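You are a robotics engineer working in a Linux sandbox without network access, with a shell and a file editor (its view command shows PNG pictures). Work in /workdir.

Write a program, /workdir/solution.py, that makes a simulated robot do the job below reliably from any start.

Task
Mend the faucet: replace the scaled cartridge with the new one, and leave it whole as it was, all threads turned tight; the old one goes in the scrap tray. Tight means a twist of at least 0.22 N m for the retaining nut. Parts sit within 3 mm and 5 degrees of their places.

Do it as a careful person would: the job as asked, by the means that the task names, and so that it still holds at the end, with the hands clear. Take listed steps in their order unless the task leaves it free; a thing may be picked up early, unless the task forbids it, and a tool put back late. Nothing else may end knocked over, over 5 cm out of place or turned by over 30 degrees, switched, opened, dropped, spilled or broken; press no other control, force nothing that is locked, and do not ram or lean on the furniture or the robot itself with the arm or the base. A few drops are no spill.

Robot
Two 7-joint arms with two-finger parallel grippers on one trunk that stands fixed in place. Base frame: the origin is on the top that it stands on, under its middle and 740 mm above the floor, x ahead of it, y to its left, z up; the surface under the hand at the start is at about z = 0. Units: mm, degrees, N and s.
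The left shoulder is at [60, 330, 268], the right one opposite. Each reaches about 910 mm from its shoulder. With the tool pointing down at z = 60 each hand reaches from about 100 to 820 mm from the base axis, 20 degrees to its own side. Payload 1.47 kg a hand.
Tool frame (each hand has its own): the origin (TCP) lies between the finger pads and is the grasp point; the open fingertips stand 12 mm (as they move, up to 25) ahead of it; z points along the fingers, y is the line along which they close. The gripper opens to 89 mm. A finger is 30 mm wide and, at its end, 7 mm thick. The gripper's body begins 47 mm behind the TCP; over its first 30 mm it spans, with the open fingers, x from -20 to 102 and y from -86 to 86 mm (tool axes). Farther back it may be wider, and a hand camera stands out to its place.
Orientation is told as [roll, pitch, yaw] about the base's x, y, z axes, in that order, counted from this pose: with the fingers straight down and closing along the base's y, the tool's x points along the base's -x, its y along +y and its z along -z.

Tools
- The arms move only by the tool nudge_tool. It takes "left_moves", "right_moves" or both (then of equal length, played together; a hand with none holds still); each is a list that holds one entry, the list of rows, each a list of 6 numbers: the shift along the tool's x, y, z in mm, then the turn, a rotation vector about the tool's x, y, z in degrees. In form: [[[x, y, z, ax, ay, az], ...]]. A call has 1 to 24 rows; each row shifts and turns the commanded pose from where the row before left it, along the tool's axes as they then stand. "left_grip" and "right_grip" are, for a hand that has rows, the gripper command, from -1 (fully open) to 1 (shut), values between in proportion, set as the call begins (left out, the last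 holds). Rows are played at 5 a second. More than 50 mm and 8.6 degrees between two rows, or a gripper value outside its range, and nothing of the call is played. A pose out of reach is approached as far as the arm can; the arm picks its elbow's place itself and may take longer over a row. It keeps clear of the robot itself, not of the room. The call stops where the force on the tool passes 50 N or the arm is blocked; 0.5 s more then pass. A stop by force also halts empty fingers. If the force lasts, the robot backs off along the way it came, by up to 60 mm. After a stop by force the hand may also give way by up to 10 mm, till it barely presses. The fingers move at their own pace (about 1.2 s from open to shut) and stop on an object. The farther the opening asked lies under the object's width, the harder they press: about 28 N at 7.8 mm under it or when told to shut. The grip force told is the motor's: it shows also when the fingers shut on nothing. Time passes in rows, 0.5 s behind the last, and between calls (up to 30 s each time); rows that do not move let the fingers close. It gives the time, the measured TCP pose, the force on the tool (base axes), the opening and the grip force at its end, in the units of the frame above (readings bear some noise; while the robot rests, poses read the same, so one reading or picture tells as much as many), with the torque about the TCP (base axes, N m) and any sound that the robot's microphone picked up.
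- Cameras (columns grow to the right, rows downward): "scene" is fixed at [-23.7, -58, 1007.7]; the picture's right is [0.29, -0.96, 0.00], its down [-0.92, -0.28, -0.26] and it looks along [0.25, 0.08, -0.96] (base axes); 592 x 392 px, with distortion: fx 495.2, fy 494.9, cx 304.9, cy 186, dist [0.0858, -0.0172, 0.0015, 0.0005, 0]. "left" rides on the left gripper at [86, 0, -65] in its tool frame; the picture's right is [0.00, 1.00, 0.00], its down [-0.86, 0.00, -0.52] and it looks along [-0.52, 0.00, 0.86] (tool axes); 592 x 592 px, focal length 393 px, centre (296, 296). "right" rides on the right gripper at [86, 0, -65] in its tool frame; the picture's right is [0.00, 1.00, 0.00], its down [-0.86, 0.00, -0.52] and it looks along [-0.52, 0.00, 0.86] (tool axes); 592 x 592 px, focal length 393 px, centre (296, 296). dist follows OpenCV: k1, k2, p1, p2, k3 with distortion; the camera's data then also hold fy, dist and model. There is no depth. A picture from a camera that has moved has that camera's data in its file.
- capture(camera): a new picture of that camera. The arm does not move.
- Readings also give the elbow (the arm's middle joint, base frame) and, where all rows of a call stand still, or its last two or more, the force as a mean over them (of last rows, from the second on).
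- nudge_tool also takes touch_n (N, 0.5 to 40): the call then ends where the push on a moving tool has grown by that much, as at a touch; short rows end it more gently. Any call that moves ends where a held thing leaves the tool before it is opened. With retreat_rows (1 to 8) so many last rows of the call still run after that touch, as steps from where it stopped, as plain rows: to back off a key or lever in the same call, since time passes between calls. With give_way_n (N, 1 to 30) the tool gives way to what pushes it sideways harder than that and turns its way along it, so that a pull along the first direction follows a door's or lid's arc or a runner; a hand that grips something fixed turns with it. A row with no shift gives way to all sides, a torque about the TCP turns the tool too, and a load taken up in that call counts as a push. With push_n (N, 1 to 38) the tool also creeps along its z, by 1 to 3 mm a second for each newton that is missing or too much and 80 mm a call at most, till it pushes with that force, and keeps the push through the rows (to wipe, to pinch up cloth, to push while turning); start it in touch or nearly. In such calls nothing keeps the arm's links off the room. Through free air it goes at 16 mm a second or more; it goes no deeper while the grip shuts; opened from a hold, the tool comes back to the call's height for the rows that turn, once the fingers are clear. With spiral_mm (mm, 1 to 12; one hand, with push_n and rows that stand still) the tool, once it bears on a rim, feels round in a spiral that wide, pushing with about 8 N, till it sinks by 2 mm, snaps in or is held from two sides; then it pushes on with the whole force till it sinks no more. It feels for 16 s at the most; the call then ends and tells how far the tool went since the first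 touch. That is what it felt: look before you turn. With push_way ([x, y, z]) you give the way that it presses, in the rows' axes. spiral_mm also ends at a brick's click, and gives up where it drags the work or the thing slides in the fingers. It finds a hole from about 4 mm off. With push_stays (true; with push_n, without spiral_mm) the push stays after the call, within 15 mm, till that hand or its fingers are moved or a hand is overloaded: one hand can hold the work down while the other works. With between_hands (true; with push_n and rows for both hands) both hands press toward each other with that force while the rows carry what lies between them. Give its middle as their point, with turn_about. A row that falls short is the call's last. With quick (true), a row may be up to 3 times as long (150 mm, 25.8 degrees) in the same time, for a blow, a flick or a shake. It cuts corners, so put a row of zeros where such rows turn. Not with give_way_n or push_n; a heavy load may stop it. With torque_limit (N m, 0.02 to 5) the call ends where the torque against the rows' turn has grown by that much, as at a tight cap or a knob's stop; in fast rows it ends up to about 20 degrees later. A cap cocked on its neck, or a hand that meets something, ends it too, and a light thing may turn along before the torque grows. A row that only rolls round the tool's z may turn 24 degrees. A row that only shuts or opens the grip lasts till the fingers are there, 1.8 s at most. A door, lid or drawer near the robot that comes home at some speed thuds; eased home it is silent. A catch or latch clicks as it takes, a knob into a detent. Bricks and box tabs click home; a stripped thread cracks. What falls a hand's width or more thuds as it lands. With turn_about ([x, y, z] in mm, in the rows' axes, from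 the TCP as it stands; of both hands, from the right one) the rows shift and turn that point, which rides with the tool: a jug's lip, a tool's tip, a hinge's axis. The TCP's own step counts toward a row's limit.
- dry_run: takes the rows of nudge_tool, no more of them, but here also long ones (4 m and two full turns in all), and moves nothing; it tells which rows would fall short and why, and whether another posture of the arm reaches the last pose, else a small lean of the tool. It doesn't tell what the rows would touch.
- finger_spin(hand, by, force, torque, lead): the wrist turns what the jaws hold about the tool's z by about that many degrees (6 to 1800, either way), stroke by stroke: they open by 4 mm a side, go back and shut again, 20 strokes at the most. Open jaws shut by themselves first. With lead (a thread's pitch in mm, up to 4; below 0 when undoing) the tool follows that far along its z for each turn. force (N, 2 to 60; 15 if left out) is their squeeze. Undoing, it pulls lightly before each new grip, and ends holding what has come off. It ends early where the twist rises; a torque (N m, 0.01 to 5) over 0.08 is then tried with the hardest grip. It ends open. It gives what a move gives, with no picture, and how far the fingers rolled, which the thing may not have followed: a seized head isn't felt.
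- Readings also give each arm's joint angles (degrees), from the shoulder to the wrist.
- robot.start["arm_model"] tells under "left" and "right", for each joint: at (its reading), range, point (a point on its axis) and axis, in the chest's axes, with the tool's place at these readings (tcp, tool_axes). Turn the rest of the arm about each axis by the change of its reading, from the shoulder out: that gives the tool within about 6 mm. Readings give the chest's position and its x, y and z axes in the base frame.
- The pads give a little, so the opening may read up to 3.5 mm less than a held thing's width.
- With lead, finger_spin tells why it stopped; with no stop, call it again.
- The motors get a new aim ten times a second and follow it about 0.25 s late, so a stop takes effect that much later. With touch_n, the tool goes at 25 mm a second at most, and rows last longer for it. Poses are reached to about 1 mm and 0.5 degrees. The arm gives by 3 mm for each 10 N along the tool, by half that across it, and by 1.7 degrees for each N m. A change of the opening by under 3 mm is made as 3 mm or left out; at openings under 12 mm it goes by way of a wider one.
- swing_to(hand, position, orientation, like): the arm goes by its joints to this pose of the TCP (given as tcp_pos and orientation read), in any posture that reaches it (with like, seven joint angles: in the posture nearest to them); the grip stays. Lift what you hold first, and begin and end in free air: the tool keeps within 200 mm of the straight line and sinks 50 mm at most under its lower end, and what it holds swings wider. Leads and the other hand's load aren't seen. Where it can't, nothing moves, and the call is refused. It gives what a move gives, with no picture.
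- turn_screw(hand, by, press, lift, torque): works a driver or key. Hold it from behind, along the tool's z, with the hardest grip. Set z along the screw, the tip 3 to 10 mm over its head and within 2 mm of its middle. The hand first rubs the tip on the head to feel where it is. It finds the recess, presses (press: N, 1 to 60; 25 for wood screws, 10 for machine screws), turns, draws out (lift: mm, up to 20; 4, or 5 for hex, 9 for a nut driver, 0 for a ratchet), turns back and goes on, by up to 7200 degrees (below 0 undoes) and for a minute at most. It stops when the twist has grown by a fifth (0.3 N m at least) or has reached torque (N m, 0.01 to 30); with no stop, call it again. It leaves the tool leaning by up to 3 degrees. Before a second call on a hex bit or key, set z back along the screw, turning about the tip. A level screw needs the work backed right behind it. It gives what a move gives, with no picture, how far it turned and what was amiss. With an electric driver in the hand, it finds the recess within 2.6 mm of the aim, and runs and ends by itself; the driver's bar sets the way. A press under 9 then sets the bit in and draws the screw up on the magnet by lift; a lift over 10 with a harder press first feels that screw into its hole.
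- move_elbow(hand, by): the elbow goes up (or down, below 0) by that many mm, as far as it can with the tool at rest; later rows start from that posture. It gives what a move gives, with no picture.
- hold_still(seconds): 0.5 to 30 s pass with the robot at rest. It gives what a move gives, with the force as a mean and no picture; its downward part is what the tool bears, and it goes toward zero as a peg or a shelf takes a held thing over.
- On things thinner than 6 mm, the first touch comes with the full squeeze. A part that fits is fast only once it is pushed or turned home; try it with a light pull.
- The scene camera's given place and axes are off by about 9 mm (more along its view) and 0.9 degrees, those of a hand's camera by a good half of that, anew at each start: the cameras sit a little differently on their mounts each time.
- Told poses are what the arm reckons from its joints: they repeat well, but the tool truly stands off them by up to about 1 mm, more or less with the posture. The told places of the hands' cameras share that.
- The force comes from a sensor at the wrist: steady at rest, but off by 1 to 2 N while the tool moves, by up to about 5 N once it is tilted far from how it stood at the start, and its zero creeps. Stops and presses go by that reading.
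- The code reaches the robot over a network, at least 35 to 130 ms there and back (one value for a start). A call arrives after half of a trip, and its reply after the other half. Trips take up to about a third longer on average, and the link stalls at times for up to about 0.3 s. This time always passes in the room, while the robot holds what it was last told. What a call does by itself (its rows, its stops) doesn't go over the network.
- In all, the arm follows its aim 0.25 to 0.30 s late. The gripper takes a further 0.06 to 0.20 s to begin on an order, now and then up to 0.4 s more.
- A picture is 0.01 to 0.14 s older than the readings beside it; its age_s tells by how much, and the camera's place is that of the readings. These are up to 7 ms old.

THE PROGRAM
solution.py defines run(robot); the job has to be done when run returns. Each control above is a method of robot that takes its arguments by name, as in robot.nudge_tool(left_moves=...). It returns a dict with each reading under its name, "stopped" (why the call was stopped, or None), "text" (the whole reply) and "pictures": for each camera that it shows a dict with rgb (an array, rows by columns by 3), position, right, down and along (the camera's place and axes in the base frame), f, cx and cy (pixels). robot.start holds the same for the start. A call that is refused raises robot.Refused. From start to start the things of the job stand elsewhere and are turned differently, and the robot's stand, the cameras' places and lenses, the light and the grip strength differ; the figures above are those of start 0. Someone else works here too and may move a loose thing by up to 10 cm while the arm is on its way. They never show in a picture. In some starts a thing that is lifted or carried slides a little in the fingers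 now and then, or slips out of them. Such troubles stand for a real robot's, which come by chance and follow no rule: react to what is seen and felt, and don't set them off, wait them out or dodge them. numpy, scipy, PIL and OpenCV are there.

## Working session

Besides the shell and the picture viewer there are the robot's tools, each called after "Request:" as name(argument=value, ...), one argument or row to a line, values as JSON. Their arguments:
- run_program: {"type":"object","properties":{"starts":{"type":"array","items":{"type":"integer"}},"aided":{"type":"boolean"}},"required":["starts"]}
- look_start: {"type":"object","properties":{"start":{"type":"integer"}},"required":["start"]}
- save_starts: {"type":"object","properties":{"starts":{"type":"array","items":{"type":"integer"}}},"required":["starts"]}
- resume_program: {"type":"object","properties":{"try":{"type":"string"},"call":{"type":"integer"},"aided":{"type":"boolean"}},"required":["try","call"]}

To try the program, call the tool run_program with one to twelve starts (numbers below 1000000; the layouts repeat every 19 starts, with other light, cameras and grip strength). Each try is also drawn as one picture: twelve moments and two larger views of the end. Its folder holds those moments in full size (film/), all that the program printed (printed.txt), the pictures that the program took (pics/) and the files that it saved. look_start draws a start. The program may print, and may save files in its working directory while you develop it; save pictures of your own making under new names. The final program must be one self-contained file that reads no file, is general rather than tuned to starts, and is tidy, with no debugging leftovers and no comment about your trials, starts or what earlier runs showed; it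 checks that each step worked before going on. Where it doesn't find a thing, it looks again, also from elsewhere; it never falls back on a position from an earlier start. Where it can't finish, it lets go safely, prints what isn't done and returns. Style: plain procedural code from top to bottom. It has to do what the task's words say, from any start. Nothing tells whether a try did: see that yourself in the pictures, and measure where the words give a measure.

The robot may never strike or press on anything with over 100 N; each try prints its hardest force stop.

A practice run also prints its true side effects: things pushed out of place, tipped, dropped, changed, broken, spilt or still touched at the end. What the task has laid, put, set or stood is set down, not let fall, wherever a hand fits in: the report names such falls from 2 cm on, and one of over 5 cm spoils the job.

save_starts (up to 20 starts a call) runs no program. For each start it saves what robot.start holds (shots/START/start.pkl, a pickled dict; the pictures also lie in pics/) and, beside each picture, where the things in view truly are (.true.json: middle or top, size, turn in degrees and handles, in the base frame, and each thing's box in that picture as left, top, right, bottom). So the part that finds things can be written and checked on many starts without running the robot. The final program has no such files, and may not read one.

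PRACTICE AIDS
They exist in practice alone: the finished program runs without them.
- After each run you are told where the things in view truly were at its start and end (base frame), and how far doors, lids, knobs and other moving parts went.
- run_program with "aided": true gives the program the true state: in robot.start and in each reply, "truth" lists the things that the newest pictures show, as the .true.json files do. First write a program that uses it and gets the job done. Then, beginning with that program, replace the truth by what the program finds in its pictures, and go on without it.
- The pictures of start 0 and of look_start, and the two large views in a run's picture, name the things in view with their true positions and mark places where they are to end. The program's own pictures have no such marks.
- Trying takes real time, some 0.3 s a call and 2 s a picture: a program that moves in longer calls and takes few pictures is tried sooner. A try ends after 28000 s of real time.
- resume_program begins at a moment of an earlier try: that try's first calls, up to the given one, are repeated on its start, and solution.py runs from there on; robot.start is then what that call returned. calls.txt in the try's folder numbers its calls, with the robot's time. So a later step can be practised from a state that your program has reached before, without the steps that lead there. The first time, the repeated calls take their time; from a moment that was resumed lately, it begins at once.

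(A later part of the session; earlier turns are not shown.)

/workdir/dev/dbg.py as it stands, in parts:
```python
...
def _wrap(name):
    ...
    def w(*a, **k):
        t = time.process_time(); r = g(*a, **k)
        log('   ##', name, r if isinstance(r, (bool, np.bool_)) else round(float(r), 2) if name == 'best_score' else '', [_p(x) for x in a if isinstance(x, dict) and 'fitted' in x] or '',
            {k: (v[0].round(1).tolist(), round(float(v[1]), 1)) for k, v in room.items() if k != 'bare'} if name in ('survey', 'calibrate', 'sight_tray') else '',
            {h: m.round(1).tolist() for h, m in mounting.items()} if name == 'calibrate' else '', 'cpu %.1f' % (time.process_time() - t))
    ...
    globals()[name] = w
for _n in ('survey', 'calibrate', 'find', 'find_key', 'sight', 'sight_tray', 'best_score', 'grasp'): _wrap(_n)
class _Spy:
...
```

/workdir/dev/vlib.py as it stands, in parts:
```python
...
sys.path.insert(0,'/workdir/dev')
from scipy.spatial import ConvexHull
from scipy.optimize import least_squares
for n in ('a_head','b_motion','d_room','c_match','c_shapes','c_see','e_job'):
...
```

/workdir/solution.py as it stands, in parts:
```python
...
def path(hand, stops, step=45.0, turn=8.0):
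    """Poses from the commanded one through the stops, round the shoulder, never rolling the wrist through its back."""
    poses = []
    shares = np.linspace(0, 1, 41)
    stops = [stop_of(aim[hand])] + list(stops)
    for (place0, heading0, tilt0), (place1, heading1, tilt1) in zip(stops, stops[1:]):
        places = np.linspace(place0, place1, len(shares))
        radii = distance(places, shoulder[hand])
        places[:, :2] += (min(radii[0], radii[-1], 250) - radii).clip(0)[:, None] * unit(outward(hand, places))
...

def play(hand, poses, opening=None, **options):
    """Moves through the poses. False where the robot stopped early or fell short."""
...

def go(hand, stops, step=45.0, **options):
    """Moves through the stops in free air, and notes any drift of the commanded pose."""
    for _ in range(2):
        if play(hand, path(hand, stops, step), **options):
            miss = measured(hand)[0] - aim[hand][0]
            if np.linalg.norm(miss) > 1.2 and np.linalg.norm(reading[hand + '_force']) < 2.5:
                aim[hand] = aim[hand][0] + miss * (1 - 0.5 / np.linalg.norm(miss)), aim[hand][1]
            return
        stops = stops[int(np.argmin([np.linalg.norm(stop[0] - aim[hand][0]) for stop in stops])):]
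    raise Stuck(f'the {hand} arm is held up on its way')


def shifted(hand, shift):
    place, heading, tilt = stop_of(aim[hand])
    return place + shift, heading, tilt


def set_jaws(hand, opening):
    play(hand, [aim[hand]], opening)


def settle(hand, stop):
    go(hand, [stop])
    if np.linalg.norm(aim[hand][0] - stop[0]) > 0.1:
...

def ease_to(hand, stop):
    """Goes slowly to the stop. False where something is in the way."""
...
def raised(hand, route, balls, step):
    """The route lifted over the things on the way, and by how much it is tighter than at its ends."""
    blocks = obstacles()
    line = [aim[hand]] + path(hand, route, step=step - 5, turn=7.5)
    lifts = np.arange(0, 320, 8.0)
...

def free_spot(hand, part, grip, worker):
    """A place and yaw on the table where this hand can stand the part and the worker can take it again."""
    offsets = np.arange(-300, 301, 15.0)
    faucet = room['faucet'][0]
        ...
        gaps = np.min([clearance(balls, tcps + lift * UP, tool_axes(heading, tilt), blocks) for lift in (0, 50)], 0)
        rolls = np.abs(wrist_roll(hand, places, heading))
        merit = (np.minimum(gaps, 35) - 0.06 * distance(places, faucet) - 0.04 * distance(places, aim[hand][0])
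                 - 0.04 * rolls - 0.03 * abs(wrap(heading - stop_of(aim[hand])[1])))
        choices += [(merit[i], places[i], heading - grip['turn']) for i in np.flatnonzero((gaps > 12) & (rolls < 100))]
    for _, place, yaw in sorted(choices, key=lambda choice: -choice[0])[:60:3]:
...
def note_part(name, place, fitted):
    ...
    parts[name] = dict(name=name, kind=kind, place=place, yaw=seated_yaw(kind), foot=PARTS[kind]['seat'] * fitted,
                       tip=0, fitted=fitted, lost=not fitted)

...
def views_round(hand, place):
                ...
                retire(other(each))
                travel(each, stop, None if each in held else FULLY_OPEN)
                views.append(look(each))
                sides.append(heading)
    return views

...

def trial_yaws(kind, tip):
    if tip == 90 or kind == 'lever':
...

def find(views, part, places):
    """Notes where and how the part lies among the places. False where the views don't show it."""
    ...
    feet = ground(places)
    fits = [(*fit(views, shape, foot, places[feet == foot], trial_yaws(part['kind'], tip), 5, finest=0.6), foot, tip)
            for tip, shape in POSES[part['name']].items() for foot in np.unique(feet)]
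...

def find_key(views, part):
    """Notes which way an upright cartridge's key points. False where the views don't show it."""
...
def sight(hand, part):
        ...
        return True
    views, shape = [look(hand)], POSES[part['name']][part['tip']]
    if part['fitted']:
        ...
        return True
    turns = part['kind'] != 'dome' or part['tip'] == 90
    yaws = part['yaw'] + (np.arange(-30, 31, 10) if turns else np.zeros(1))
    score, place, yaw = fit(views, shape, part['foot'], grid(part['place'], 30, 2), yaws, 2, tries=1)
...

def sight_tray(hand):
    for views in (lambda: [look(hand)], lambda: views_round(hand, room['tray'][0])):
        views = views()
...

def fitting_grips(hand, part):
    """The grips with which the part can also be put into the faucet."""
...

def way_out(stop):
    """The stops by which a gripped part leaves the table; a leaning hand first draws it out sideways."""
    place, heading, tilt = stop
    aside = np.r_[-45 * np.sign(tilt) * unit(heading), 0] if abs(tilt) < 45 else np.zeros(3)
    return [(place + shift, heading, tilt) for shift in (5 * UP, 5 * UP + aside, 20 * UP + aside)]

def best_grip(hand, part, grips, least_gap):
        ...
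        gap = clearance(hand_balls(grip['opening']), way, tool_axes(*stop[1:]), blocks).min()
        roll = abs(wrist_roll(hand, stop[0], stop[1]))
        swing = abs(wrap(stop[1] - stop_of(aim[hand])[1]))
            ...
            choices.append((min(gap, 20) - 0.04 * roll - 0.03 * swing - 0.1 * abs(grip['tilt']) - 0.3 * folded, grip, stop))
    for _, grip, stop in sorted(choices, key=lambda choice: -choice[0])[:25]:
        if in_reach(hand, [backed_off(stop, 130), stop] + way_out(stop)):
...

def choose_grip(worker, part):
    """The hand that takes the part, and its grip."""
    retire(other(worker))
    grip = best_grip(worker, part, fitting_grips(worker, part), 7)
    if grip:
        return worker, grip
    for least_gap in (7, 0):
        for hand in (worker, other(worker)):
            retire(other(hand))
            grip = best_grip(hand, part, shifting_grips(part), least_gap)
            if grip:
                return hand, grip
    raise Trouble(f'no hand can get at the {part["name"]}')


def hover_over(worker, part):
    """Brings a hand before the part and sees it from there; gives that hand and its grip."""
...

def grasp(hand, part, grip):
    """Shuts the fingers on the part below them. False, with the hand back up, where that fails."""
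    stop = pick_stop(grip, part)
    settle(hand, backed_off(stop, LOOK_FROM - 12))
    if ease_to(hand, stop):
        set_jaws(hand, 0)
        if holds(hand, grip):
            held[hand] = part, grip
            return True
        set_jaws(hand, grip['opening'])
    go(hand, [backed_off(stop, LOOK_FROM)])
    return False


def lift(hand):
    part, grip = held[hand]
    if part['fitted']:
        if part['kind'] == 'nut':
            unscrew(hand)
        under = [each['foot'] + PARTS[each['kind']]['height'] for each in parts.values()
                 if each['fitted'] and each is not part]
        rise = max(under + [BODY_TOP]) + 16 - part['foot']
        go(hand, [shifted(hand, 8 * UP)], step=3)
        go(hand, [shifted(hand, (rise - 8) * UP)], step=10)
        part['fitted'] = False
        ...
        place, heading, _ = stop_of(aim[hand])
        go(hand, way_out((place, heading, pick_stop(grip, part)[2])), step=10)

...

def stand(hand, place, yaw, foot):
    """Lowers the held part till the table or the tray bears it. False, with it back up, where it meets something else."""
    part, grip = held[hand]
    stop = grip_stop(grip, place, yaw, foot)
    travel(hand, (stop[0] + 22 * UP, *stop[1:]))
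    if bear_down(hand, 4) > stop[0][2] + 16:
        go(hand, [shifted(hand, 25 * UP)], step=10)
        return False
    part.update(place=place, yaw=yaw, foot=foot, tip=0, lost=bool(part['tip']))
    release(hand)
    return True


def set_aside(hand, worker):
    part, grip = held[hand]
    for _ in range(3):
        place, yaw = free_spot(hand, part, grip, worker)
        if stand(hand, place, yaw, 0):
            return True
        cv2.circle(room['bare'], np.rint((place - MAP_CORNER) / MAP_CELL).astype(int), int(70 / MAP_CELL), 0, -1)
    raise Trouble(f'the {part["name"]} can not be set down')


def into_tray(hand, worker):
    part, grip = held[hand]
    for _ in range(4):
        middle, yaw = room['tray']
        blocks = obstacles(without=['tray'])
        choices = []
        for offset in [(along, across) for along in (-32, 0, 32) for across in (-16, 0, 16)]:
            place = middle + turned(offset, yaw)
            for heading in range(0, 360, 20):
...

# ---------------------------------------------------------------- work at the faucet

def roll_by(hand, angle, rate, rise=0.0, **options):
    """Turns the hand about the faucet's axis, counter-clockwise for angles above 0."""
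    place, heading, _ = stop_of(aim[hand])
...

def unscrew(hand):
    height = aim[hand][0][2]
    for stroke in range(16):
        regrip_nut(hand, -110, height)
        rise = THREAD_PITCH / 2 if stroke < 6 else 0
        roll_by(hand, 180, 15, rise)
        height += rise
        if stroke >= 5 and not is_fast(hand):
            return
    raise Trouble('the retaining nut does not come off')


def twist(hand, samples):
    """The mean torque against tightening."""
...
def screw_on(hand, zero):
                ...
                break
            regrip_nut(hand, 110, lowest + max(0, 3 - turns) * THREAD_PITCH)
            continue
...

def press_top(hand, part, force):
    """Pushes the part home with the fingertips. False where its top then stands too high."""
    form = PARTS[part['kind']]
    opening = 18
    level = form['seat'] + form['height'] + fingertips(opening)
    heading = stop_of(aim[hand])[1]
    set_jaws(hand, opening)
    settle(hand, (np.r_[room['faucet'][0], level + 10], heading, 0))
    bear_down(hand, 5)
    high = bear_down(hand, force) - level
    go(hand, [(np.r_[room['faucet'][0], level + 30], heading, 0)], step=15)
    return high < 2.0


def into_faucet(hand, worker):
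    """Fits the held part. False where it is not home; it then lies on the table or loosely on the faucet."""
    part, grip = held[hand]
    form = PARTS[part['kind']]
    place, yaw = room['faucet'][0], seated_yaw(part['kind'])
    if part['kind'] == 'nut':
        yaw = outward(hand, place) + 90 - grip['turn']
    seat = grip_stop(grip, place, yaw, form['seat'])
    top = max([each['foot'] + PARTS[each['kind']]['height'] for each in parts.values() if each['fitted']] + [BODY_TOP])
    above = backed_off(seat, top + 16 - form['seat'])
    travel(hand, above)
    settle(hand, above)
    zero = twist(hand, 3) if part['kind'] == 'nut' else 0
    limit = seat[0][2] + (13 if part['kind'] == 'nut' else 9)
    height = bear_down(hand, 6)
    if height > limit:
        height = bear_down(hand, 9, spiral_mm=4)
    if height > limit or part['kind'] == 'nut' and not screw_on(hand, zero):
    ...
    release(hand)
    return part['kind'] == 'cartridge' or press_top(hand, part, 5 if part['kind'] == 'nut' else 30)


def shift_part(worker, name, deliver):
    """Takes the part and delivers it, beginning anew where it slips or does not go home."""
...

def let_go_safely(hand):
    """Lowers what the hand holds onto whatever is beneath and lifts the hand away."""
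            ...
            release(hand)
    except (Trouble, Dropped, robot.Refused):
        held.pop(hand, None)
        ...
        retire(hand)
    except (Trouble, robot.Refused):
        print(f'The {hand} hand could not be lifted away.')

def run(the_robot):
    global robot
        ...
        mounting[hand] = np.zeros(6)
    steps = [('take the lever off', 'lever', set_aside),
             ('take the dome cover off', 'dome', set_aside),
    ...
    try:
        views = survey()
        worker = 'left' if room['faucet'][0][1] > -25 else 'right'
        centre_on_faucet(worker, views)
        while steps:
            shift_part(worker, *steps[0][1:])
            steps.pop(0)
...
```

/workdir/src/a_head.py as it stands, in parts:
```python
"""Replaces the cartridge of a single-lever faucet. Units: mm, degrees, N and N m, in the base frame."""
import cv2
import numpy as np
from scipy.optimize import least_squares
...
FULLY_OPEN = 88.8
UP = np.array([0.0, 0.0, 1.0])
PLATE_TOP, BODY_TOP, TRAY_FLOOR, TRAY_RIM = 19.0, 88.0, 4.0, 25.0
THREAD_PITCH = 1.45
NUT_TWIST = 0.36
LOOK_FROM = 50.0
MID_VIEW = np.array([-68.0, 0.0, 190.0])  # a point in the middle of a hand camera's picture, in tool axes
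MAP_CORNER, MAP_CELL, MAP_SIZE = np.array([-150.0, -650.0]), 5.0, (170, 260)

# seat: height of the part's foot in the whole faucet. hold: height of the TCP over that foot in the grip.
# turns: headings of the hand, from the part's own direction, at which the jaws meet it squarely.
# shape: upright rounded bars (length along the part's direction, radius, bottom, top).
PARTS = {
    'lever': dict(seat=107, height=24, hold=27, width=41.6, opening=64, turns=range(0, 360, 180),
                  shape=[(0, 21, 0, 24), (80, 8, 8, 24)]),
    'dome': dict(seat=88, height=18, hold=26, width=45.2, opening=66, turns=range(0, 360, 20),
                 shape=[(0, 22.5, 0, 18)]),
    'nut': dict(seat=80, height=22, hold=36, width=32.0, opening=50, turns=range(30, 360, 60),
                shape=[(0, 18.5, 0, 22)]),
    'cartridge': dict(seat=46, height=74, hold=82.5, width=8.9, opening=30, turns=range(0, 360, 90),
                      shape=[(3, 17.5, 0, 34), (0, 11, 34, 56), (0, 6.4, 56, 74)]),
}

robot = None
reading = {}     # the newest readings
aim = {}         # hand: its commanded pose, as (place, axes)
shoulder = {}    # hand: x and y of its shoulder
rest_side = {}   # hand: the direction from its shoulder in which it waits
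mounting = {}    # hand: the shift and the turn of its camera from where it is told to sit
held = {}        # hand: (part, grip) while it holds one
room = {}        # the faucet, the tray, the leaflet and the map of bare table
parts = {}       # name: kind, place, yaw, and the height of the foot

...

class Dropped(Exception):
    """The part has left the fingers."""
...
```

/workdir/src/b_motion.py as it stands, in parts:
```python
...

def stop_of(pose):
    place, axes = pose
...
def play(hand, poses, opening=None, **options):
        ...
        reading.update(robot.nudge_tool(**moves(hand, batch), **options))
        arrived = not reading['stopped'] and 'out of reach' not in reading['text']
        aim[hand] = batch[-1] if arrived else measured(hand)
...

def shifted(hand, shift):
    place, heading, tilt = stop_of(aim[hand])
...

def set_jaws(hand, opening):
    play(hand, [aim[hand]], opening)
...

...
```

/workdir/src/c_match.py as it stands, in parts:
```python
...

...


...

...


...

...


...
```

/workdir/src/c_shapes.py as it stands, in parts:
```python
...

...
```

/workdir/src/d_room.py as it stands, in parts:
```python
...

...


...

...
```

```bash
cd /workdir; mkdir -p dev/bak && cp -r src dev/bak/src_026 && cat > /tmp/e1.py <<'EOF'
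exec(open('/workdir/dev/ed.py').read())
M='/workdir/src/c_match.py'; SH='/workdir/src/c_shapes.py'
# ---- head
sub(A, "import cv2\n", "from contextlib import suppress\n\nimport cv2\n")
between(A, "# seat: height", "robot = None", '''# seat: height of the part's foot in the whole faucet. hold: height of the TCP over that foot in the grip.
# period: the angle from one heading of the hand to the next at which the jaws meet the part squarely.
PARTS = {
    'lever': dict(seat=107, height=24, hold=27, width=41.6, period=180),
    'dome': dict(seat=88, height=18, hold=26, width=45.2, period=20),
    'nut': dict(seat=80, height=22, hold=36, width=32.0, period=60),
    'cartridge': dict(seat=46, height=74, hold=82.5, width=8.9, period=90),
}
NECK = dict(hold=63, width=22.0, period=15)  # the other grip on an upright cartridge

# The ways in which a part may lie tipped over. angles: its roll and pitch from upright.
# pinch: the point of the part over which the hand then takes it. hold: as above, over the table.
TIPPED = {
    'lever': [dict(angles=(180, 0), pinch=(52, 0, 17.5), hold=26.5, width=14.0, period=180),
              dict(angles=(90, 9), pinch=(58, 0, 17.5), hold=28, width=9.0, period=180),
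              dict(angles=(-90, 9), pinch=(58, 0, 17.5), hold=28, width=9.0, period=180)],
    'dome': [dict(angles=(180, 0), pinch=(0, 0, 0), hold=29, width=45.2, period=20)],
    'nut': [dict(angles=(180, 0), pinch=(0, 0, 0), hold=37.5, width=34.0, period=30),
            dict(angles=(0, 90), pinch=(0, 0, -6), hold=30, width=34.0, period=180)],
    'cartridge': [dict(angles=(0, 90), pinch=(0, 0, 17), hold=30, width=35.0, period=180)],
}

''')
sub(A, "parts = {}       # name: kind, place, yaw, and the height of the foot",
       "parts = {}       # name: kind, place, yaw, the height of the foot, and tip, its index in POSES")
sub(A, "UP = np.array([0.0, 0.0, 1.0])\n", "UP = np.array([0.0, 0.0, 1.0])\nORIGIN = np.zeros(2)\n")
sub(A, "THREAD_PITCH = 1.45\n", "THREAD_PITCH, THREAD_TURNS = 1.45, 3.0\n")
sub(A, "LOOK_FROM = 50.0\n", "LOOK_FROM = 50.0\nMEETING = np.array([320.0, 0.0, 480.0])  # where one hand passes a part to the other\n")
sub(A, "room = {} ", "heard = set()    # the sounds since it was last cleared\nroom = {} ")
sub(A, '''class Dropped(Exception):''', '''class Dropped(Trouble):''')

# ---- motion
sub(B, "import_marker", "") if False else None
sub(B, "        arrived = not reading", "        heard.update(sound for sound in ('snap', 'thud') if sound in reading['text'])\n        arrived = not reading") if False else None
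sub(B, "        arrived = not reading", "        heard.update(re.findall(r'heard: (\\w+)', reading['text']))\n        arrived = not reading")
sub(A, "from contextlib import suppress\n", "import re\nfrom contextlib import suppress\n")
between(B, "def shifted(", "def set_jaws", '''def glide(hand, pose, step=20.0, **options):
    """Moves to any pose in a straight line. False where the robot stopped early or fell short."""
    place, axes = aim[hand]
    turn = Rotation.from_matrix(axes.T @ pose[1]).as_rotvec()
    rows = 1 + int(max(np.linalg.norm(pose[0] - place) / step, np.degrees(np.linalg.norm(turn)) / 8))
    return play(hand, [(place + share * (pose[0] - place), axes @ Rotation.from_rotvec(share * turn).as_matrix())
                       for share in np.linspace(0, 1, rows + 1)[1:]], **options)


def shifted(hand, shift):
    place, heading, tilt = stop_of(aim[hand])
    return place + shift, heading, tilt


''')
between(B, "def bear_down", None, '''def bear_down(hand, force, **options):
    """Sinks till the tool pushes with that force; gives the height of the TCP."""
    for _ in range(25):
        before = aim[hand]
        play(hand, [before] * 8, push_n=force, push_way=(before[1].T @ -UP).round(4).tolist(), **options)
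        height, push = measured(hand)[0][2], reading[hand + '_force'][2]
        place, axes = measured(hand) if options else before
        aim[hand] = np.r_[place[:2], height - 0.4 * max(push, 0)], axes
        if options or push > 0.75 * force or 'out of reach' in reading['text']:
            break
    return height
''')
sub(B, '''def stop_of(pose):''', '''def pose_of(stop):
    return stop[0], tool_axes(*stop[1:])


def stop_of(pose):''')

# ---- room
between(D, "def obstacles(", "def fingertips", '''def obstacles(without=()):
    blocks = [(ORIGIN, 0, 0, 0, 52, 0, 62), (ORIGIN, 0, 0, 0, 30, 0, 700),
              (np.array([-14.0, 0.0]), 0, 88, 19, 8, 88, 106)]
    for hand in HANDS:
        blocks += [(shoulder[hand], 0, 0, 0, 65, 0, 30), (shoulder[hand], 0, 0, 0, 55, 0, 330)]
    if not parts:
        return blocks
    place, yaw = room['faucet']
    if 'faucet' not in without:
        blocks += [(place, yaw - 20, 88, 58, 0, 0, PLATE_TOP), (place, 0, 0, 0, 25, 0, BODY_TOP)]
        blocks += [(place + out * unit(yaw), yaw, 14, 0, 11, 40 + 0.23 * out, 72 + 0.23 * out) for out in (35, 60, 85, 112)]
    place, yaw = room['tray']
    for side in (-1, 1):
        blocks += [(place + turned((63.5 * side, 0), yaw), yaw, 1.5, 50, 0, 0, TRAY_RIM),
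                   (place + turned((0, 48.5 * side), yaw), yaw, 65, 1.5, 0, 0, TRAY_RIM)]
    place, back = room['leaflet']
    for share in np.arange(8) / 8:
        front = 145 * share
        blocks.append((place + (front + 195) / 2 * unit(back), back, (195 - front) / 2, 212, 0, 0,
                       265 * share + 33))
    in_hand = [part['name'] for part, _ in held.values()]
    for name, part in parts.items():
        if name not in in_hand and name not in without and not (part['fitted'] and 'faucet' in without):
            for low, high in lie_of(part)['bounds']:
                half = (high - low)[:2] / 2
                blocks.append((part['place'] + turned(low[:2] + half, part['yaw']), part['yaw'], *(half - 0.8 * min(half)),
                               0.8 * min(half), part['foot'] + low[2], part['foot'] + high[2]))
    return blocks


''')
between(D, "def grip_stop(", "def backed_off", '''def grip_stop(grip, place, yaw, foot):
    """The hand's stop at which it has that grip on a part that stands there."""
    heading = yaw + grip['turn']
    along = tool_axes(heading, grip['tilt'])[:, 2]
    return np.r_[place + turned(grip['offset'], yaw), foot + grip['hold'] - 16] - 16 * along, heading, grip['tilt']


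def pick_stop(grip, part):
    return grip_stop(grip, part['place'], part['yaw'], part['foot'])


''')
between(D, "def load_balls(", "def clearance", '''def load_balls(part, grip):
    """A gripped part's hull as small balls in tool axes."""
    points = lie_of(part)['shape']['points'][::7]
    place, axes = pose_of(grip_stop(grip, ORIGIN, 0, 0))
    return np.c_[(points - place) @ axes, np.full(len(points), 2.0)]


''')
sub(D, '''    go(hand, [shifted(hand, max(0, 400 - aim[hand][0][2]) * UP), (rest, rest_side[hand] + roll, 0)])
''', '''    go(hand, [shifted(hand, max(0, 400 - aim[hand][0][2]) * UP)])
    with suppress(Stuck):
        go(hand, [(rest, rest_side[hand] + roll, 0)])
''')
sub(D, '''    if place[2] < 400 and parts:
        travel(hand, (lookout(hand), outward(hand, lookout(hand)) + roll, 0))
''', '''    if place[2] < 400 and parts:
        with suppress(Stuck):
            travel(hand, (lookout(hand), outward(hand, lookout(hand)) + roll, 0))
''')
sub(D, '''    offsets = np.arange(-300, 301, 15.0)
    faucet = room['faucet'][0]
    places = faucet + np.stack(np.meshgrid(offsets, offsets), -1).reshape(-1, 2)
''', '''    faucet = room['faucet'][0]
    places = grid(faucet, 375, 15)
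''')
sub(D, "grip_stop(grip, np.zeros(2), heading - grip['turn'], 0)", "grip_stop(grip, ORIGIN, heading - grip['turn'], 0)")
sub(D, "    if not grip['fits']:\n", "    if part['tip'] or not grip['fits']:\n")

# ---- matching: lean maps
sub(M, '''    edges = [even * cos + odd * sin for cos, sin in unit(np.arange(EDGE_BINS) * 360 / EDGE_BINS).astype(np.float32)]
''', '''    for cos, sin in unit(np.arange(EDGE_BINS) * 360 / EDGE_BINS).astype(np.float32):
        yield even * cos + odd * sin
''')
sub(M, '''    return np.array(edges + [np.clip(tint, -1, 1) for tint in tints], np.float32)
''', '''    for tint in tints:
        yield np.clip(tint, -1, 1).astype(np.float32)
''')
between(M, "    levels = [feature_maps(", "def rate(", '''    levels = [[] for _ in range(5)]
    for feature in feature_maps(picture['rgb']):
        feature = MAP_SCALE * feature * free
        for level in levels:
            level.append(np.pad(np.rint(feature[1:-1, 1:-1]).astype(np.int8), 1))
            feature = cv2.pyrDown(feature)
    return dict(hand=hand, picture=picture, levels=[np.array(level) for level in levels])


''')
sub(M, "EDGE_BINS = 12\n", "EDGE_BINS = 12\nMAP_SCALE = 120\n")
sub(M, "    return maps.take((channels * maps.shape[1] + rows) * maps.shape[2] + columns) @ weights / max(weights.sum(), 1)\n",
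       "    values = maps.take((channels * maps.shape[1] + rows) * maps.shape[2] + columns)\n    return values @ weights / max(weights.sum(), 1) / MAP_SCALE\n")
sub(C, "view['levels'][2][EDGE_BINS + COLOURS.index('wood')],", "np.float32(view['levels'][2][EDGE_BINS + COLOURS.index('wood')]),")
sub(C, "np.uint8(wood > 0.2)", "np.uint8(wood > 0.2 * MAP_SCALE)")

# ---- shapes
between(SH, "def tipped(", None, '''def lies(name):
    """The ways in which the part rests on a table with its middle over the origin; the first is upright."""
    kind = name.split()[-1]
    middle = PARTS[kind]['height'] / 2 * UP
    results = []
    for form in [dict(PARTS[kind], angles=(0, 0), pinch=(0, 0, 0))] + TIPPED[kind]:
        turn = Rotation.from_euler('xy', form['angles'], degrees=True)
        lowest = min(turn.apply(corners)[:, 2].min() for corners, _ in SOLIDS[name])
        origin = np.r_[-turn.apply(middle)[:2], -lowest]
        solids = [(origin + turn.apply(corners), colour) for corners, colour in SOLIDS[name]]
        lopsided = kind == 'lever' or form['angles'][1]
        results.append(dict(form, origin=origin, axes=turn.as_matrix(), offset=(origin + turn.apply(form['pinch']))[:2],
                            shape=sculpt(solids, 3), bounds=[(corners.min(0), corners.max(0)) for corners, _ in solids],
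                            yaws=range(0, 360, 12) if lopsided else range(0, 60, 15) if kind == 'nut' else [0]))
    return results


LIES = {name: lies(name) for name in ('lever', 'dome', 'nut', 'new cartridge', 'old cartridge')}


def lie_of(part):
    return LIES[part['name']][part['tip']]
''')
sub(A, "its index in POSES", "its index in LIES")
sub(SH, "def disc", "def disc") if False else None
sub(M, "unit(90 + 360 * k / corners)", "unit(360 * k / corners)")
sub(SH, "(disc(18.5, 10, 21.8, corners=6), 'brass')", "(disc(18.5, 10, 21.8, corners=6), 'brass')")
EOF
grep -n "turns=range(30" src/a_head.py; grep -n "corners=6" src/*.py
```

```text
27:    'nut': dict(seat=80, height=22, hold=36, width=32.0, opening=50, turns=range(30, 360, 60),
src/c_shapes.py:12:    'nut': [(disc(18.5, 10, 21.8, corners=6), 'brass'), (disc(17, 0.2, 10), 'brass'),
```

```bash
cd /workdir; python3 - <<'EOF'
s=open('/tmp/e1.py').read()
s=s.replace('''angles=(180, 0)''','''angles=(180, 0, 0)''').replace('angles=(90, 9)','angles=(90, 9, 0)').replace('angles=(-90, 9)','angles=(-90, 9, 0)')
s=s.replace("dict(angles=(0, 90), pinch=(0, 0, -6), hold=30, width=34.0","dict(angles=(90, 0, 90), pinch=(0, 0, -6), hold=30, width=33.5").replace("angles=(0, 90)","angles=(0, 90, 0)")
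s=s.replace("hold=37.5, width=34.0","hold=37.5, width=33.5")
s=s.replace("angles=(0, 0), pinch","angles=(0, 0, 0), pinch").replace("from_euler('xy', form","from_euler('xyz', form")
s=s.replace("lopsided = kind == 'lever' or form['angles'][1]","lopsided = kind == 'lever' or abs(turn.apply(UP)[2]) < 0.5")
s=s.replace("angles: its roll and pitch from upright","angles: its roll, pitch and yaw from upright")
s=s.replace('''sub(A, "LOOK_FROM = 50.0\\n", "LOOK_FROM = 50.0\\nMEETING = np.array([320.0, 0.0, 480.0])  # where one hand passes a part to the other\\n")\n''','')
s=s.replace("NECK = dict(hold=63, width=22.0, period=15)","NECK = dict(hold=63, width=22.0, period=15, offset=ORIGIN)")
open('/tmp/e1.py','w').write(s)
EOF
python3 /tmp/e1.py && cat > /tmp/e2.py <<'EOF'
exec(open('/workdir/dev/ed.py').read())
sub(A, "from scipy.spatial import ConvexHull\n", "from scipy.spatial import ConvexHull, distance_matrix\n")
sub(A, "LOOK_FROM = 50.0\n", "LOOK_FROM = 50.0\nASKEW = 25.0  # how much lower a part may hang that was taken as it had fallen\n")
# ---- motion
between(B, "def play(", "def go(", '''def note_fall(hand):
    """A part that slips near the faucet's axis is first sought on the faucet."""
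    part, _ = held.pop(hand)
    place = measured(hand)[0][:2]
    part.update(place=place, foot=0, fitted=False, lost=True, fallen=True)
    if distance(place, room['faucet'][0]) < 30 and not part['tip']:
        yaw = part['yaw'] if part['kind'] == 'nut' else seated_yaw(part['kind'])
        foot = PARTS[part['kind']]['seat'] + (THREAD_TURNS * THREAD_PITCH if part['kind'] == 'nut' else 0)
        part.update(place=room['faucet'][0], yaw=yaw, foot=foot, fitted=True, lost=False)
    return Dropped(f'the {part["name"]} slipped from the fingers')


def play(hand, poses, opening=None, **options):
    """Moves through the poses. False where the robot stopped early or fell short."""
    if opening is not None:
        options[hand + '_grip'] = float(1 - 2 * opening / FULLY_OPEN)
    for first in range(0, len(poses), 24):
        batch = poses[first:first + 24]
        reading.update(robot.nudge_tool(**moves(hand, batch), **options))
        heard.update(re.findall(r'heard: (\\w+)', reading['text']))
        arrived = not reading['stopped'] and 'out of reach' not in reading['text']
        aim[hand] = batch[-1] if arrived else measured(hand)
        if hand in held and not holds(hand, held[hand][1]):
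            raise note_fall(hand)
        if not arrived:
            return False
    return True


def note_drift(hand):
    """Makes the commanded pose known anew where a free hand stands off it."""
    (place, axes), (true_place, true_axes) = aim[hand], measured(hand)
    miss = np.linalg.norm(true_place - place)
    if np.linalg.norm(reading[hand + '_force']) < 2.5:
        if miss > 1.2:
            place = true_place + 0.5 * (place - true_place) / miss
        if Rotation.from_matrix(axes.T @ true_axes).magnitude() > np.radians(1.2):
            axes = true_axes
        aim[hand] = place, axes


''')
between(B, "def go(", "def shifted(", '''def go(hand, stops, step=45.0, **options):
    """Moves through the stops in free air."""
    for _ in range(2):
        if play(hand, path(hand, stops, step), **options):
            note_drift(hand)
            return
        stops = stops[int(np.argmin([np.linalg.norm(stop[0] - aim[hand][0]) for stop in stops])):]
    raise Stuck(f'the {hand} arm is held up on its way')


def glide(hand, pose, step=25.0, **options):
    """Moves to any pose in a straight line. False where something is in the way."""
    for _ in range(2):
        place, axes = aim[hand]
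        turn = Rotation.from_matrix(axes.T @ pose[1]).as_rotvec()
        rows = 1 + int(max(np.linalg.norm(pose[0] - place) / step, np.degrees(np.linalg.norm(turn)) / 8))
        if play(hand, [(place + share * (pose[0] - place), axes @ Rotation.from_rotvec(share * turn).as_matrix())
                       for share in np.linspace(0, 1, rows + 1)[1:]], **options):
            return True
    return False


''')
between(B, "def ease_to(", "def bear_down", '''def ease_to(hand, pose):
    return glide(hand, pose, step=5, touch_n=8)


''')
sub(B, '''    poses = []
    shares = np.linspace(0, 1, 41)
    stops = [stop_of(aim[hand])] + list(stops)
''', '''    stops = [stop_of(aim[hand])] + list(stops)
    poses = [] if np.allclose(pose_of(stops[0])[1], aim[hand][1], atol=0.01) else [pose_of(stops[0])]
    shares = np.linspace(0, 1, 41)
''')
# ---- room
sub(D, '''    points = lie_of(part)['shape']['points'][::7]
''', '''    points = lie_of(part)['shape']['points'][::7]
    if part['fallen'] and not part['fitted']:
        points = np.r_[points, points - ASKEW * UP]
''')
sub(D, '''def free_spot(hand, part, grip, worker):''', '''def free_spot(hand, worker):''')
sub(D, '''    """A place and yaw on the table where this hand can stand the part and the worker can take it again."""
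''', '''    """A place and yaw on the table where this hand can stand its part and the worker can take it again."""
    part, grip = held[hand]
''')
sub(D, '''        rolls = np.abs(wrist_roll(hand, places, heading))
''', '''        rolls = np.abs([wrist_roll(worker, places, heading - grip['turn'] + each['turn'])
                        for each in fitting_grips(worker, part)]).min(0)
        rolls = np.maximum(rolls, np.abs(wrist_roll(hand, places, heading)))
''')
sub(D, "(rolls < 100)", "(rolls < 105)")
# ---- see
sub(C, "tip=0, fitted=fitted, lost=not fitted)", "tip=0, fitted=fitted, lost=not fitted, fallen=False, missed=[])")
between(C, "def trial_yaws", "def find(", "")
between(C, "    fits = [(*fit(views, shape, foot", "def find_key", '''    fits = [(*fit(views, lie['shape'], foot, places[feet == foot], lie['yaws'], 5, finest=0.6), foot, tip)
            for tip, lie in enumerate(LIES[part['name']]) for foot in np.unique(feet)]
    _, place, yaw, foot, tip = max(fits, key=lambda result: result[0])
    if best_score(views, LIES[part['name']][tip]['shape'], place, yaw, foot) < 0.33:
        return False
    part.update(place=place, foot=foot, tip=tip, fitted=False)
    if len(lie_of(part)['yaws']) > 1:
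        part['yaw'] = yaw
    return True


''')
sub(C, "views, shape = [look(hand)], POSES[part['name']][part['tip']]", "views, shape = [look(hand)], lie_of(part)['shape']")
sub(C, "    turns = part['kind'] != 'dome' or part['tip'] == 90\n", "    turns = part['kind'] == 'cartridge' or len(lie_of(part)['yaws']) > 1\n") 
sub(C, "    turns = part['kind'] == 'cartridge' or len(lie_of(part)['yaws']) > 1\n    yaws = part['yaw'] + (np.arange(-30, 31, 10) if turns else np.zeros(1))\n",
       "    yaws = part['yaw'] + (np.arange(-30, 31, 10) if len(lie_of(part)['yaws']) > 1 else np.zeros(1))\n")
sub(C, '''                travel(each, stop, None if each in held else FULLY_OPEN)
                views.append(look(each))
                sides.append(heading)
''', '''                with suppress(Stuck):
                    travel(each, stop, None if each in held else FULLY_OPEN)
                    views.append(look(each))
                    sides.append(heading)
''')
between(C, "def sight_tray", None, '''def find_tray(views):
    if not views:
        return False
    _, place, yaw = fit(views, SHAPES['tray'], 0, grid(room['tray'][0], 130, 10), range(0, 180, 12), 10, finest=1)
    if best_score(views, SHAPES['tray'], place, yaw, 0) < 0.3:
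        return False
    room['tray'] = place, yaw
    return True


def lever_error(hand):
    """By how much the fitted lever points off its first direction, as seen from above."""
    place, yaw = room['faucet']
    yaws = yaw + np.arange(-20, 20, 0.25)
    return scan([look(hand)], SHAPES['lever'], place[None], yaws, PARTS['lever']['seat'], 0.5)[1][0] - yaw
''')
# ---- job
between(E, "def fitting_grips", "def way_out", '''def grips_of(form, tilts):
    return [dict(turn=turn, tilt=tilt, hold=form['hold'] + 0.15 * abs(tilt), offset=form['offset'], width=form['width'],
                 opening=form['width'] + 21, fits=False) for turn in range(0, 360, form['period']) for tilt in tilts]


def fitting_grips(worker, part):
    """The grips with which the worker can put the part into the faucet, or pass it over where it is tipped."""
    return [dict(grip, fits=True) for grip in grips_of(lie_of(part), [0]) if part['tip'] or part['kind'] == 'nut'
            or abs(wrist_roll(worker, room['faucet'][0], seated_yaw(part['kind']) + grip['turn'])) < 130]


def shifting_grips(part, tilts):
    """The grips that serve only to move the part to a better place."""
    return grips_of(NECK if part['kind'] == 'cartridge' and not part['tip'] else lie_of(part), tilts)


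''')
sub(E, "    aside = np.r_[-45 * np.sign(tilt) * unit(heading), 0] if abs(tilt) < 45 else np.zeros(3)\n",
       "    aside = np.r_[-45 * np.sign(tilt) * unit(heading), 0]\n")
between(E, "        roll = abs(wrist_roll(hand, stop[0], stop[1]))", "    for _, grip, stop in sorted(choices", '''        if grip['tilt'] and clearance(load_balls(dict(part, fallen=False), grip), way_out(stop)[1][0],
                                      tool_axes(*stop[1:]), blocks) < 0:
            continue
        roll = abs(wrist_roll(hand, stop[0], stop[1]))
        swing = abs(wrap(stop[1] - stop_of(aim[hand])[1]))
        folded = max(0, 220 - elbow_room(hand, way_out(stop)[-1]))
        misses = sum(abs(wrap(stop[1] - heading, 180)) < 25 for heading in part['missed'])
        if gap > least_gap and roll < 130:
            merit = min(gap, 20) - 0.04 * roll - 0.03 * swing - 0.1 * abs(grip['tilt']) - 0.3 * folded - 15 * misses
            choices.append((merit, grip, stop))
''')
between(E, "def choose_grip", "def hover_over", '''def choose_grip(worker, part):
    """The hand that takes the part, and its grip."""
    options = [(worker, fitting_grips(worker, part), 7)]
    if not part['fitted']:
        options += [(hand, shifting_grips(part, (0, -20, 20, -35, 35)), least_gap)
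                    for least_gap in (7, 0, -6) for hand in (worker, other(worker))]
    for hand, grips, least_gap in options:
        retire(other(hand))
        grip = best_grip(hand, part, grips, least_gap)
        if grip:
            return hand, grip
    raise Trouble(f'no hand can get at the {part["name"]}')


''')
between(E, "def grasp(", "def lift(", '''def grasp(hand, part, grip):
    """Shuts the fingers on the part below them. False, with the hand back up, where that fails.

    A fallen part may lean on an edge, so the fingers go down beside it as far as they can."""
    stop = pick_stop(grip, part)
    feel = part['fallen'] and not part['fitted'] and grip['hold'] < 50
    settle(hand, backed_off(stop, LOOK_FROM - 12))
    arrived = ease_to(hand, pose_of(pick_stop(grip, dict(part, foot=0)) if feel else stop))
    if feel and not arrived:
        go(hand, [shifted(hand, (1.5 + fingertips(grip['width']) - fingertips(grip['opening'])) * UP)])
    if arrived or feel:
        set_jaws(hand, 0)
        if holds(hand, grip):
            held[hand] = part, grip
            part['missed'] = []
            return True
        set_jaws(hand, grip['opening'])
    go(hand, [backed_off(stop, LOOK_FROM)])
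    part['missed'].append(stop[1])
    part['lost'] = not part['fitted'] or len(part['missed']) > 1
    return False


''')
sub(E, "way_out((place, heading, pick_stop(grip, part)[2]))", "way_out((place, heading, grip['tilt']))")
between(E, "def stand(", "def into_tray", '''def stand(hand, place, yaw, foot):
    """Lowers the held part till the table or the tray bears it. False, with it back up, where it meets something else."""
    part, grip = held[hand]
    stop = grip_stop(grip, place, yaw, foot)
    slack = ASKEW * part['fallen']
    travel(hand, (stop[0] + (22 + slack) * UP, *stop[1:]))
    if bear_down(hand, 4) > stop[0][2] + 16 + slack:
        go(hand, [shifted(hand, 25 * UP)], step=10)
        return False
    part.update(place=place, yaw=yaw, foot=foot, lost=part['lost'] or part['fallen'], fallen=False)
    release(hand)
    return True


def set_aside(hand, worker):
    part, _ = held[hand]
    for _ in range(3):
        place, yaw = free_spot(hand, worker)
        if stand(hand, place, yaw, 0):
            return True
        cv2.circle(room['bare'], np.rint((place - MAP_CORNER) / MAP_CELL).astype(int), int(70 / MAP_CELL), 0, -1)
    raise Trouble(f'the {part["name"]} can not be set down')


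''')
sub(E, "        blocks = obstacles(without=['tray'])\n", "        blocks = obstacles()\n")
sub(E, "        for offset in [(along, across) for along in (-32, 0, 32) for across in (-16, 0, 16)]:\n",
       "        for offset in [ORIGIN] if part['tip'] else grid(ORIGIN, 1, 1) * (32, 16):\n")
sub(E, "        sight_tray(hand)\n", "        if not find_tray([look(hand)]) and not find_tray(views_round(hand, middle)):\n            raise Trouble('the tray is not to be found')\n")
sub(E, '''

# ---------------------------------------------------------------- work at the faucet
''', '''

# ---------------------------------------------------------------- righting a tipped part

def easy_stop(hand, place):
    return place, -60.0 * SIDE[hand], 60.0


def drawn_back(pose, by):
    return pose[0] - by * pose[1][:, 2], pose[1]


def plan_passing(giver):
    """The other hand's grip on the part's top end, its pose in the giver's tool axes, and the giver's pose."""
    part, grip = held[giver]
    lie, hands = lie_of(part), (giver, other(giver))
    place, axes = pose_of(grip_stop(grip, ORIGIN, 0, 0))
    easy = np.concatenate([pose_of(easy_stop(hand, place))[1].T[::2] for hand in hands])
    choices = []
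    for taking in shifting_grips(dict(part, tip=0), [0]):
        upright = pose_of(grip_stop(taking, ORIGIN, 0, 0))
        shift, turn = (lie['origin'] + lie['axes'] @ upright[0] - place) @ axes, axes.T @ lie['axes'] @ upright[1]
        gaps = []
        for width in ('width', 'opening'):
            mine, theirs = hand_balls(grip[width]), hand_balls(taking[width])
            gaps.append((distance_matrix(mine[:, :3], shift + theirs[:, :3] @ turn.T) - mine[:, 3:] - theirs[:, 3]).min())
        both, strain = Rotation.align_vectors(easy, np.r_[np.eye(3)[::2], turn.T[::2]], weights=[1, 4, 1, 4])
        choices.append((min(*gaps, 10) - 3 * strain, taking, shift, turn, both.as_matrix()))
    _, taking, shift, turn, axes = max(choices, key=lambda choice: choice[0])
    for place in np.array([(x, 0, z) for z in range(280, 601, 20) for x in range(260, 481, 20)], float):
        poses = (place, axes), (place + axes @ shift, axes @ turn)
        if all(clearance(hand_balls(FULLY_OPEN), *drawn_back(pose, by), obstacles()) > 45
               and 260 < np.linalg.norm(drawn_back(pose, 247 + by)[0] - np.r_[shoulder[hand], 268]) < 560
               for hand, pose in zip(hands, poses) for by in (0, 80)):
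            return taking, (shift, turn), poses[0]
    raise Trouble(f'there is no room to turn the {part["name"]} over')


def pass_over(giver):
    """The other hand takes the tipped part by its top end, in the air. Gives the hand that then holds it."""
    taker = other(giver)
    part, grip = held[giver]
    taking, (shift, turn), (place, axes) = plan_passing(giver)
    waits = {giver: easy_stop(giver, drawn_back((place, axes), 80)[0]),
             taker: easy_stop(taker, drawn_back((place + axes @ shift, axes @ turn), 110)[0])}
    turned_away = []
    try:
        for hand in (giver, taker):
            travel(hand, waits[hand], taking['opening'] if hand == taker else None)
            turned_away.insert(0, hand)
            if not glide(hand, (waits[hand][0], axes @ turn if hand == taker else axes)):
                return giver
            note_drift(hand)
        glide(giver, (place, axes))
        place, axes = measured(giver)
        target = place + axes @ shift, axes @ turn
        glide(taker, drawn_back(target, 40))
        note_drift(taker)
        ease_to(taker, target)
        if np.linalg.norm(measured(taker)[0] - target[0]) < 4:
            set_jaws(taker, 0)
            if holds(taker, taking):
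                held[taker] = held.pop(giver)[0], taking
                part.update(tip=0, lost=True)
        empty, opening = (giver, grip['opening']) if taker in held else (taker, taking['opening'])
        set_jaws(empty, opening)
        glide(empty, (waits[empty][0], aim[empty][1]), step=12)
        return other(empty)
    finally:
        for hand in turned_away:
            with suppress(Dropped):
                glide(hand, (waits[hand][0], aim[hand][1]))
            with suppress(Dropped):
                glide(hand, pose_of(waits[hand]))


# ---------------------------------------------------------------- work at the faucet
''')
between(E, "def unscrew(", "def twist(", '''def unscrew(hand):
    """Turns the nut up by half turns, under a light pull, till it comes away."""
    height = aim[hand][0][2]
    for stroke in range(12):
        regrip_nut(hand, -110, height + min(stroke / 2, THREAD_TURNS) * THREAD_PITCH)
        go(hand, [shifted(hand, 1.5 * UP)])
        roll_by(hand, 180, 15, THREAD_PITCH / 2)
        if not is_fast(hand):
            return
    raise Trouble('the retaining nut does not come off')


''')
sub(E, "lowest + max(0, 3 - turns) * THREAD_PITCH", "lowest + max(0, THREAD_TURNS - turns) * THREAD_PITCH")
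between(E, "def press_top(", "def into_faucet", '''def press_top(hand, part, force):
    """Pushes the part home with the fingertips. False where its top then stands too high."""
    form = PARTS[part['kind']]
    opening = 23
    level = form['seat'] + form['height'] + fingertips(opening)
    heading = stop_of(aim[hand])[1]
    set_jaws(hand, opening)
    settle(hand, (np.r_[room['faucet'][0], level + 10], heading, 0))
    bear_down(hand, 5)
    high = bear_down(hand, force) - level
    go(hand, [(np.r_[room['faucet'][0], level + 30], heading, 0)], step=15)
    return high < 2.0


def is_home(hand, part):
    """Presses the part that was just let go, and tells whether it sits as it should."""
    if part['kind'] == 'cartridge':
        return True
    if part['kind'] == 'nut':
        return press_top(hand, part, 5)
    if not any(press_top(hand, part, force) and 'snap' in heard for force in (30, 36)):
        return False
    if part['kind'] == 'dome':
        return True
    set_jaws(hand, FULLY_OPEN)
    error = lever_error(hand)
    part['yaw'] = seated_yaw('lever') + error
    return abs(error) < 3.2


''')
sub(E, "    settle(hand, above)\n", "    settle(hand, above)\n    heard.clear()\n")
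sub(E, "    return part['kind'] == 'cartridge' or press_top(hand, part, 5 if part['kind'] == 'nut' else 30)\n",
       "    part['fallen'] = not is_home(hand, part)\n    return not part['fallen']\n")
between(E, "def shift_part(", "def let_go_safely", '''def take(worker, part):
    """The hand that has lifted the part, or None."""
    hand, grip = hover_over(worker, part)
    if not grasp(hand, part, grip):
        return None
    lift(hand)
    return hand


def shift_part(worker, name, deliver):
    """Takes the part and delivers it. One that is badly held or tipped goes by way of the table."""
    part = parts[name]
    for _ in range(16):
        try:
            hand = next(iter(held), None) or take(worker, part)
            if hand is None:
                continue
            fits = held[hand][1]['fits']
            if deliver is set_aside or fits and (deliver is into_tray or not part['fallen'] and not part['tip']):
                if deliver(hand, worker):
                    return
                continue
            if fits and part['tip'] and not part['fallen']:
                hand = pass_over(hand)
                retire(other(hand))
            if hand in held:
                set_aside(hand, worker)
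        except (Dropped, Stuck) as mishap:
            print(f'Beginning anew: {mishap}.')
            for hand in HANDS:
                if hand in held and part['fitted']:
                    release(hand)
                if isinstance(mishap, Stuck):
                    retire(hand)
                elif aim[hand][0][2] < 250:
                    go(hand, [shifted(hand, 60 * UP)], opening=45)
    raise Trouble(f'the {name} does not get to its place')


''')
sub(E, "except (Trouble, Dropped, robot.Refused):", "except (Trouble, robot.Refused):")
between(E, "    steps = [('take the lever off'", "    try:\n        views = survey()", "    steps = list(STEPS)\n")
sub(E, '''def run(the_robot):''', '''STEPS = [('take the lever off', 'lever', set_aside),
         ('take the dome cover off', 'dome', set_aside),
         ('unscrew the retaining nut', 'nut', set_aside),
         ('put the old cartridge into the tray', 'old cartridge', into_tray),
         ('put the new cartridge in', 'new cartridge', into_faucet),
         ('screw the retaining nut tight', 'nut', into_faucet),
         ('put the dome cover on', 'dome', into_faucet),
         ('put the lever on', 'lever', into_faucet)]


def run(the_robot):''')
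sub(E, "        centre_on_faucet(worker, views)\n", "        centre_on_faucet(worker, views)\n        del views\n")
sub('/workdir/dev/dbg.py', "'sight_tray', 'best_score', 'grasp')", "'find_tray', 'best_score', 'grasp', 'lever_error')")
sub('/workdir/dev/dbg.py', "if name == 'best_score' else", "if name in ('best_score', 'lever_error') else")
sub('/workdir/dev/dbg.py', "('survey', 'calibrate', 'sight_tray')", "('survey', 'calibrate', 'find_tray')")
EOF
python3 /tmp/e2.py; ./build.sh dev; cat dev/vlib.py; python3 -m pyflakes solution.py 2>&1 | head
```

```text
1460 solution.py
import sys,glob,pickle,time,os
sys.path.insert(0,'/workdir/dev')
from scipy.spatial import ConvexHull
from scipy.optimize import least_squares
for n in ('a_head','b_motion','d_room','c_match','c_shapes','c_see','e_job'):
    if os.path.exists(f'/workdir/src/{n}.py'): exec(compile(open(f'/workdir/src/{n}.py').read(),n,'exec'))
mounting.update({h:np.zeros(6) for h in HANDS})
import crop as CR
TN = {'lever': 'faucet lever', 'dome': 'dome cover', 'nut': 'retaining nut', 'old cartridge': 'scaled cartridge', 'new cartridge': 'cartridge'}
def tpose(name,T):
    o=next((o for o in T if o['name']==TN[name]),None)
    if o is None: return None
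    c = np.array(o['centre'][:2], float); yaw = o['yaw']
    if name == 'lever': c = c - 33.5 * unit(yaw)
    if 'cartridge' in name: c = c + 1.0 * unit(yaw); yaw += 180
    return c, yaw, o['foot_top_z'][0]
def load(f):
    s=pickle.load(open(f,'rb')); reading.update(s['r']); s['view']=view_of(s['hand'],s['pic']); return s
def overlay(view,shape,place,yaw,foot,half=40,size=400,zc=12,label=''):
    cam=camera_of(view['picture'],mounting[view['hand']]); o=np.r_[place,foot]
    R=Rotation.from_euler('z',yaw,degrees=True).as_matrix(); sh=in_sight(shape,(cam[0]-o)@R)
    c=project(cam,o+zc*UP); k=393*half/((o+zc*UP-cam[0])@cam[1][2]); s=2*k/size
    im=cv2.warpAffine(view['picture']['rgb'][:,:,::-1],np.array([[s,0,c[0]-k],[0,s,c[1]-k]]),(size,size),flags=cv2.WARP_INVERSE_MAP|cv2.INTER_CUBIC)
    for p,col in zip((project(cam,o+shape['points'][sh]@R.T)-c+k)/s,shape['colour'][sh]):
        if col<0: cv2.circle(im,(int(round(p[0])),int(round(p[1]))),1,(0,255,0),-1)
    cv2.putText(im,label,(3,14),0,0.45,(0,0,255),1)
    return im
python3.13: No module named pyflakes
```

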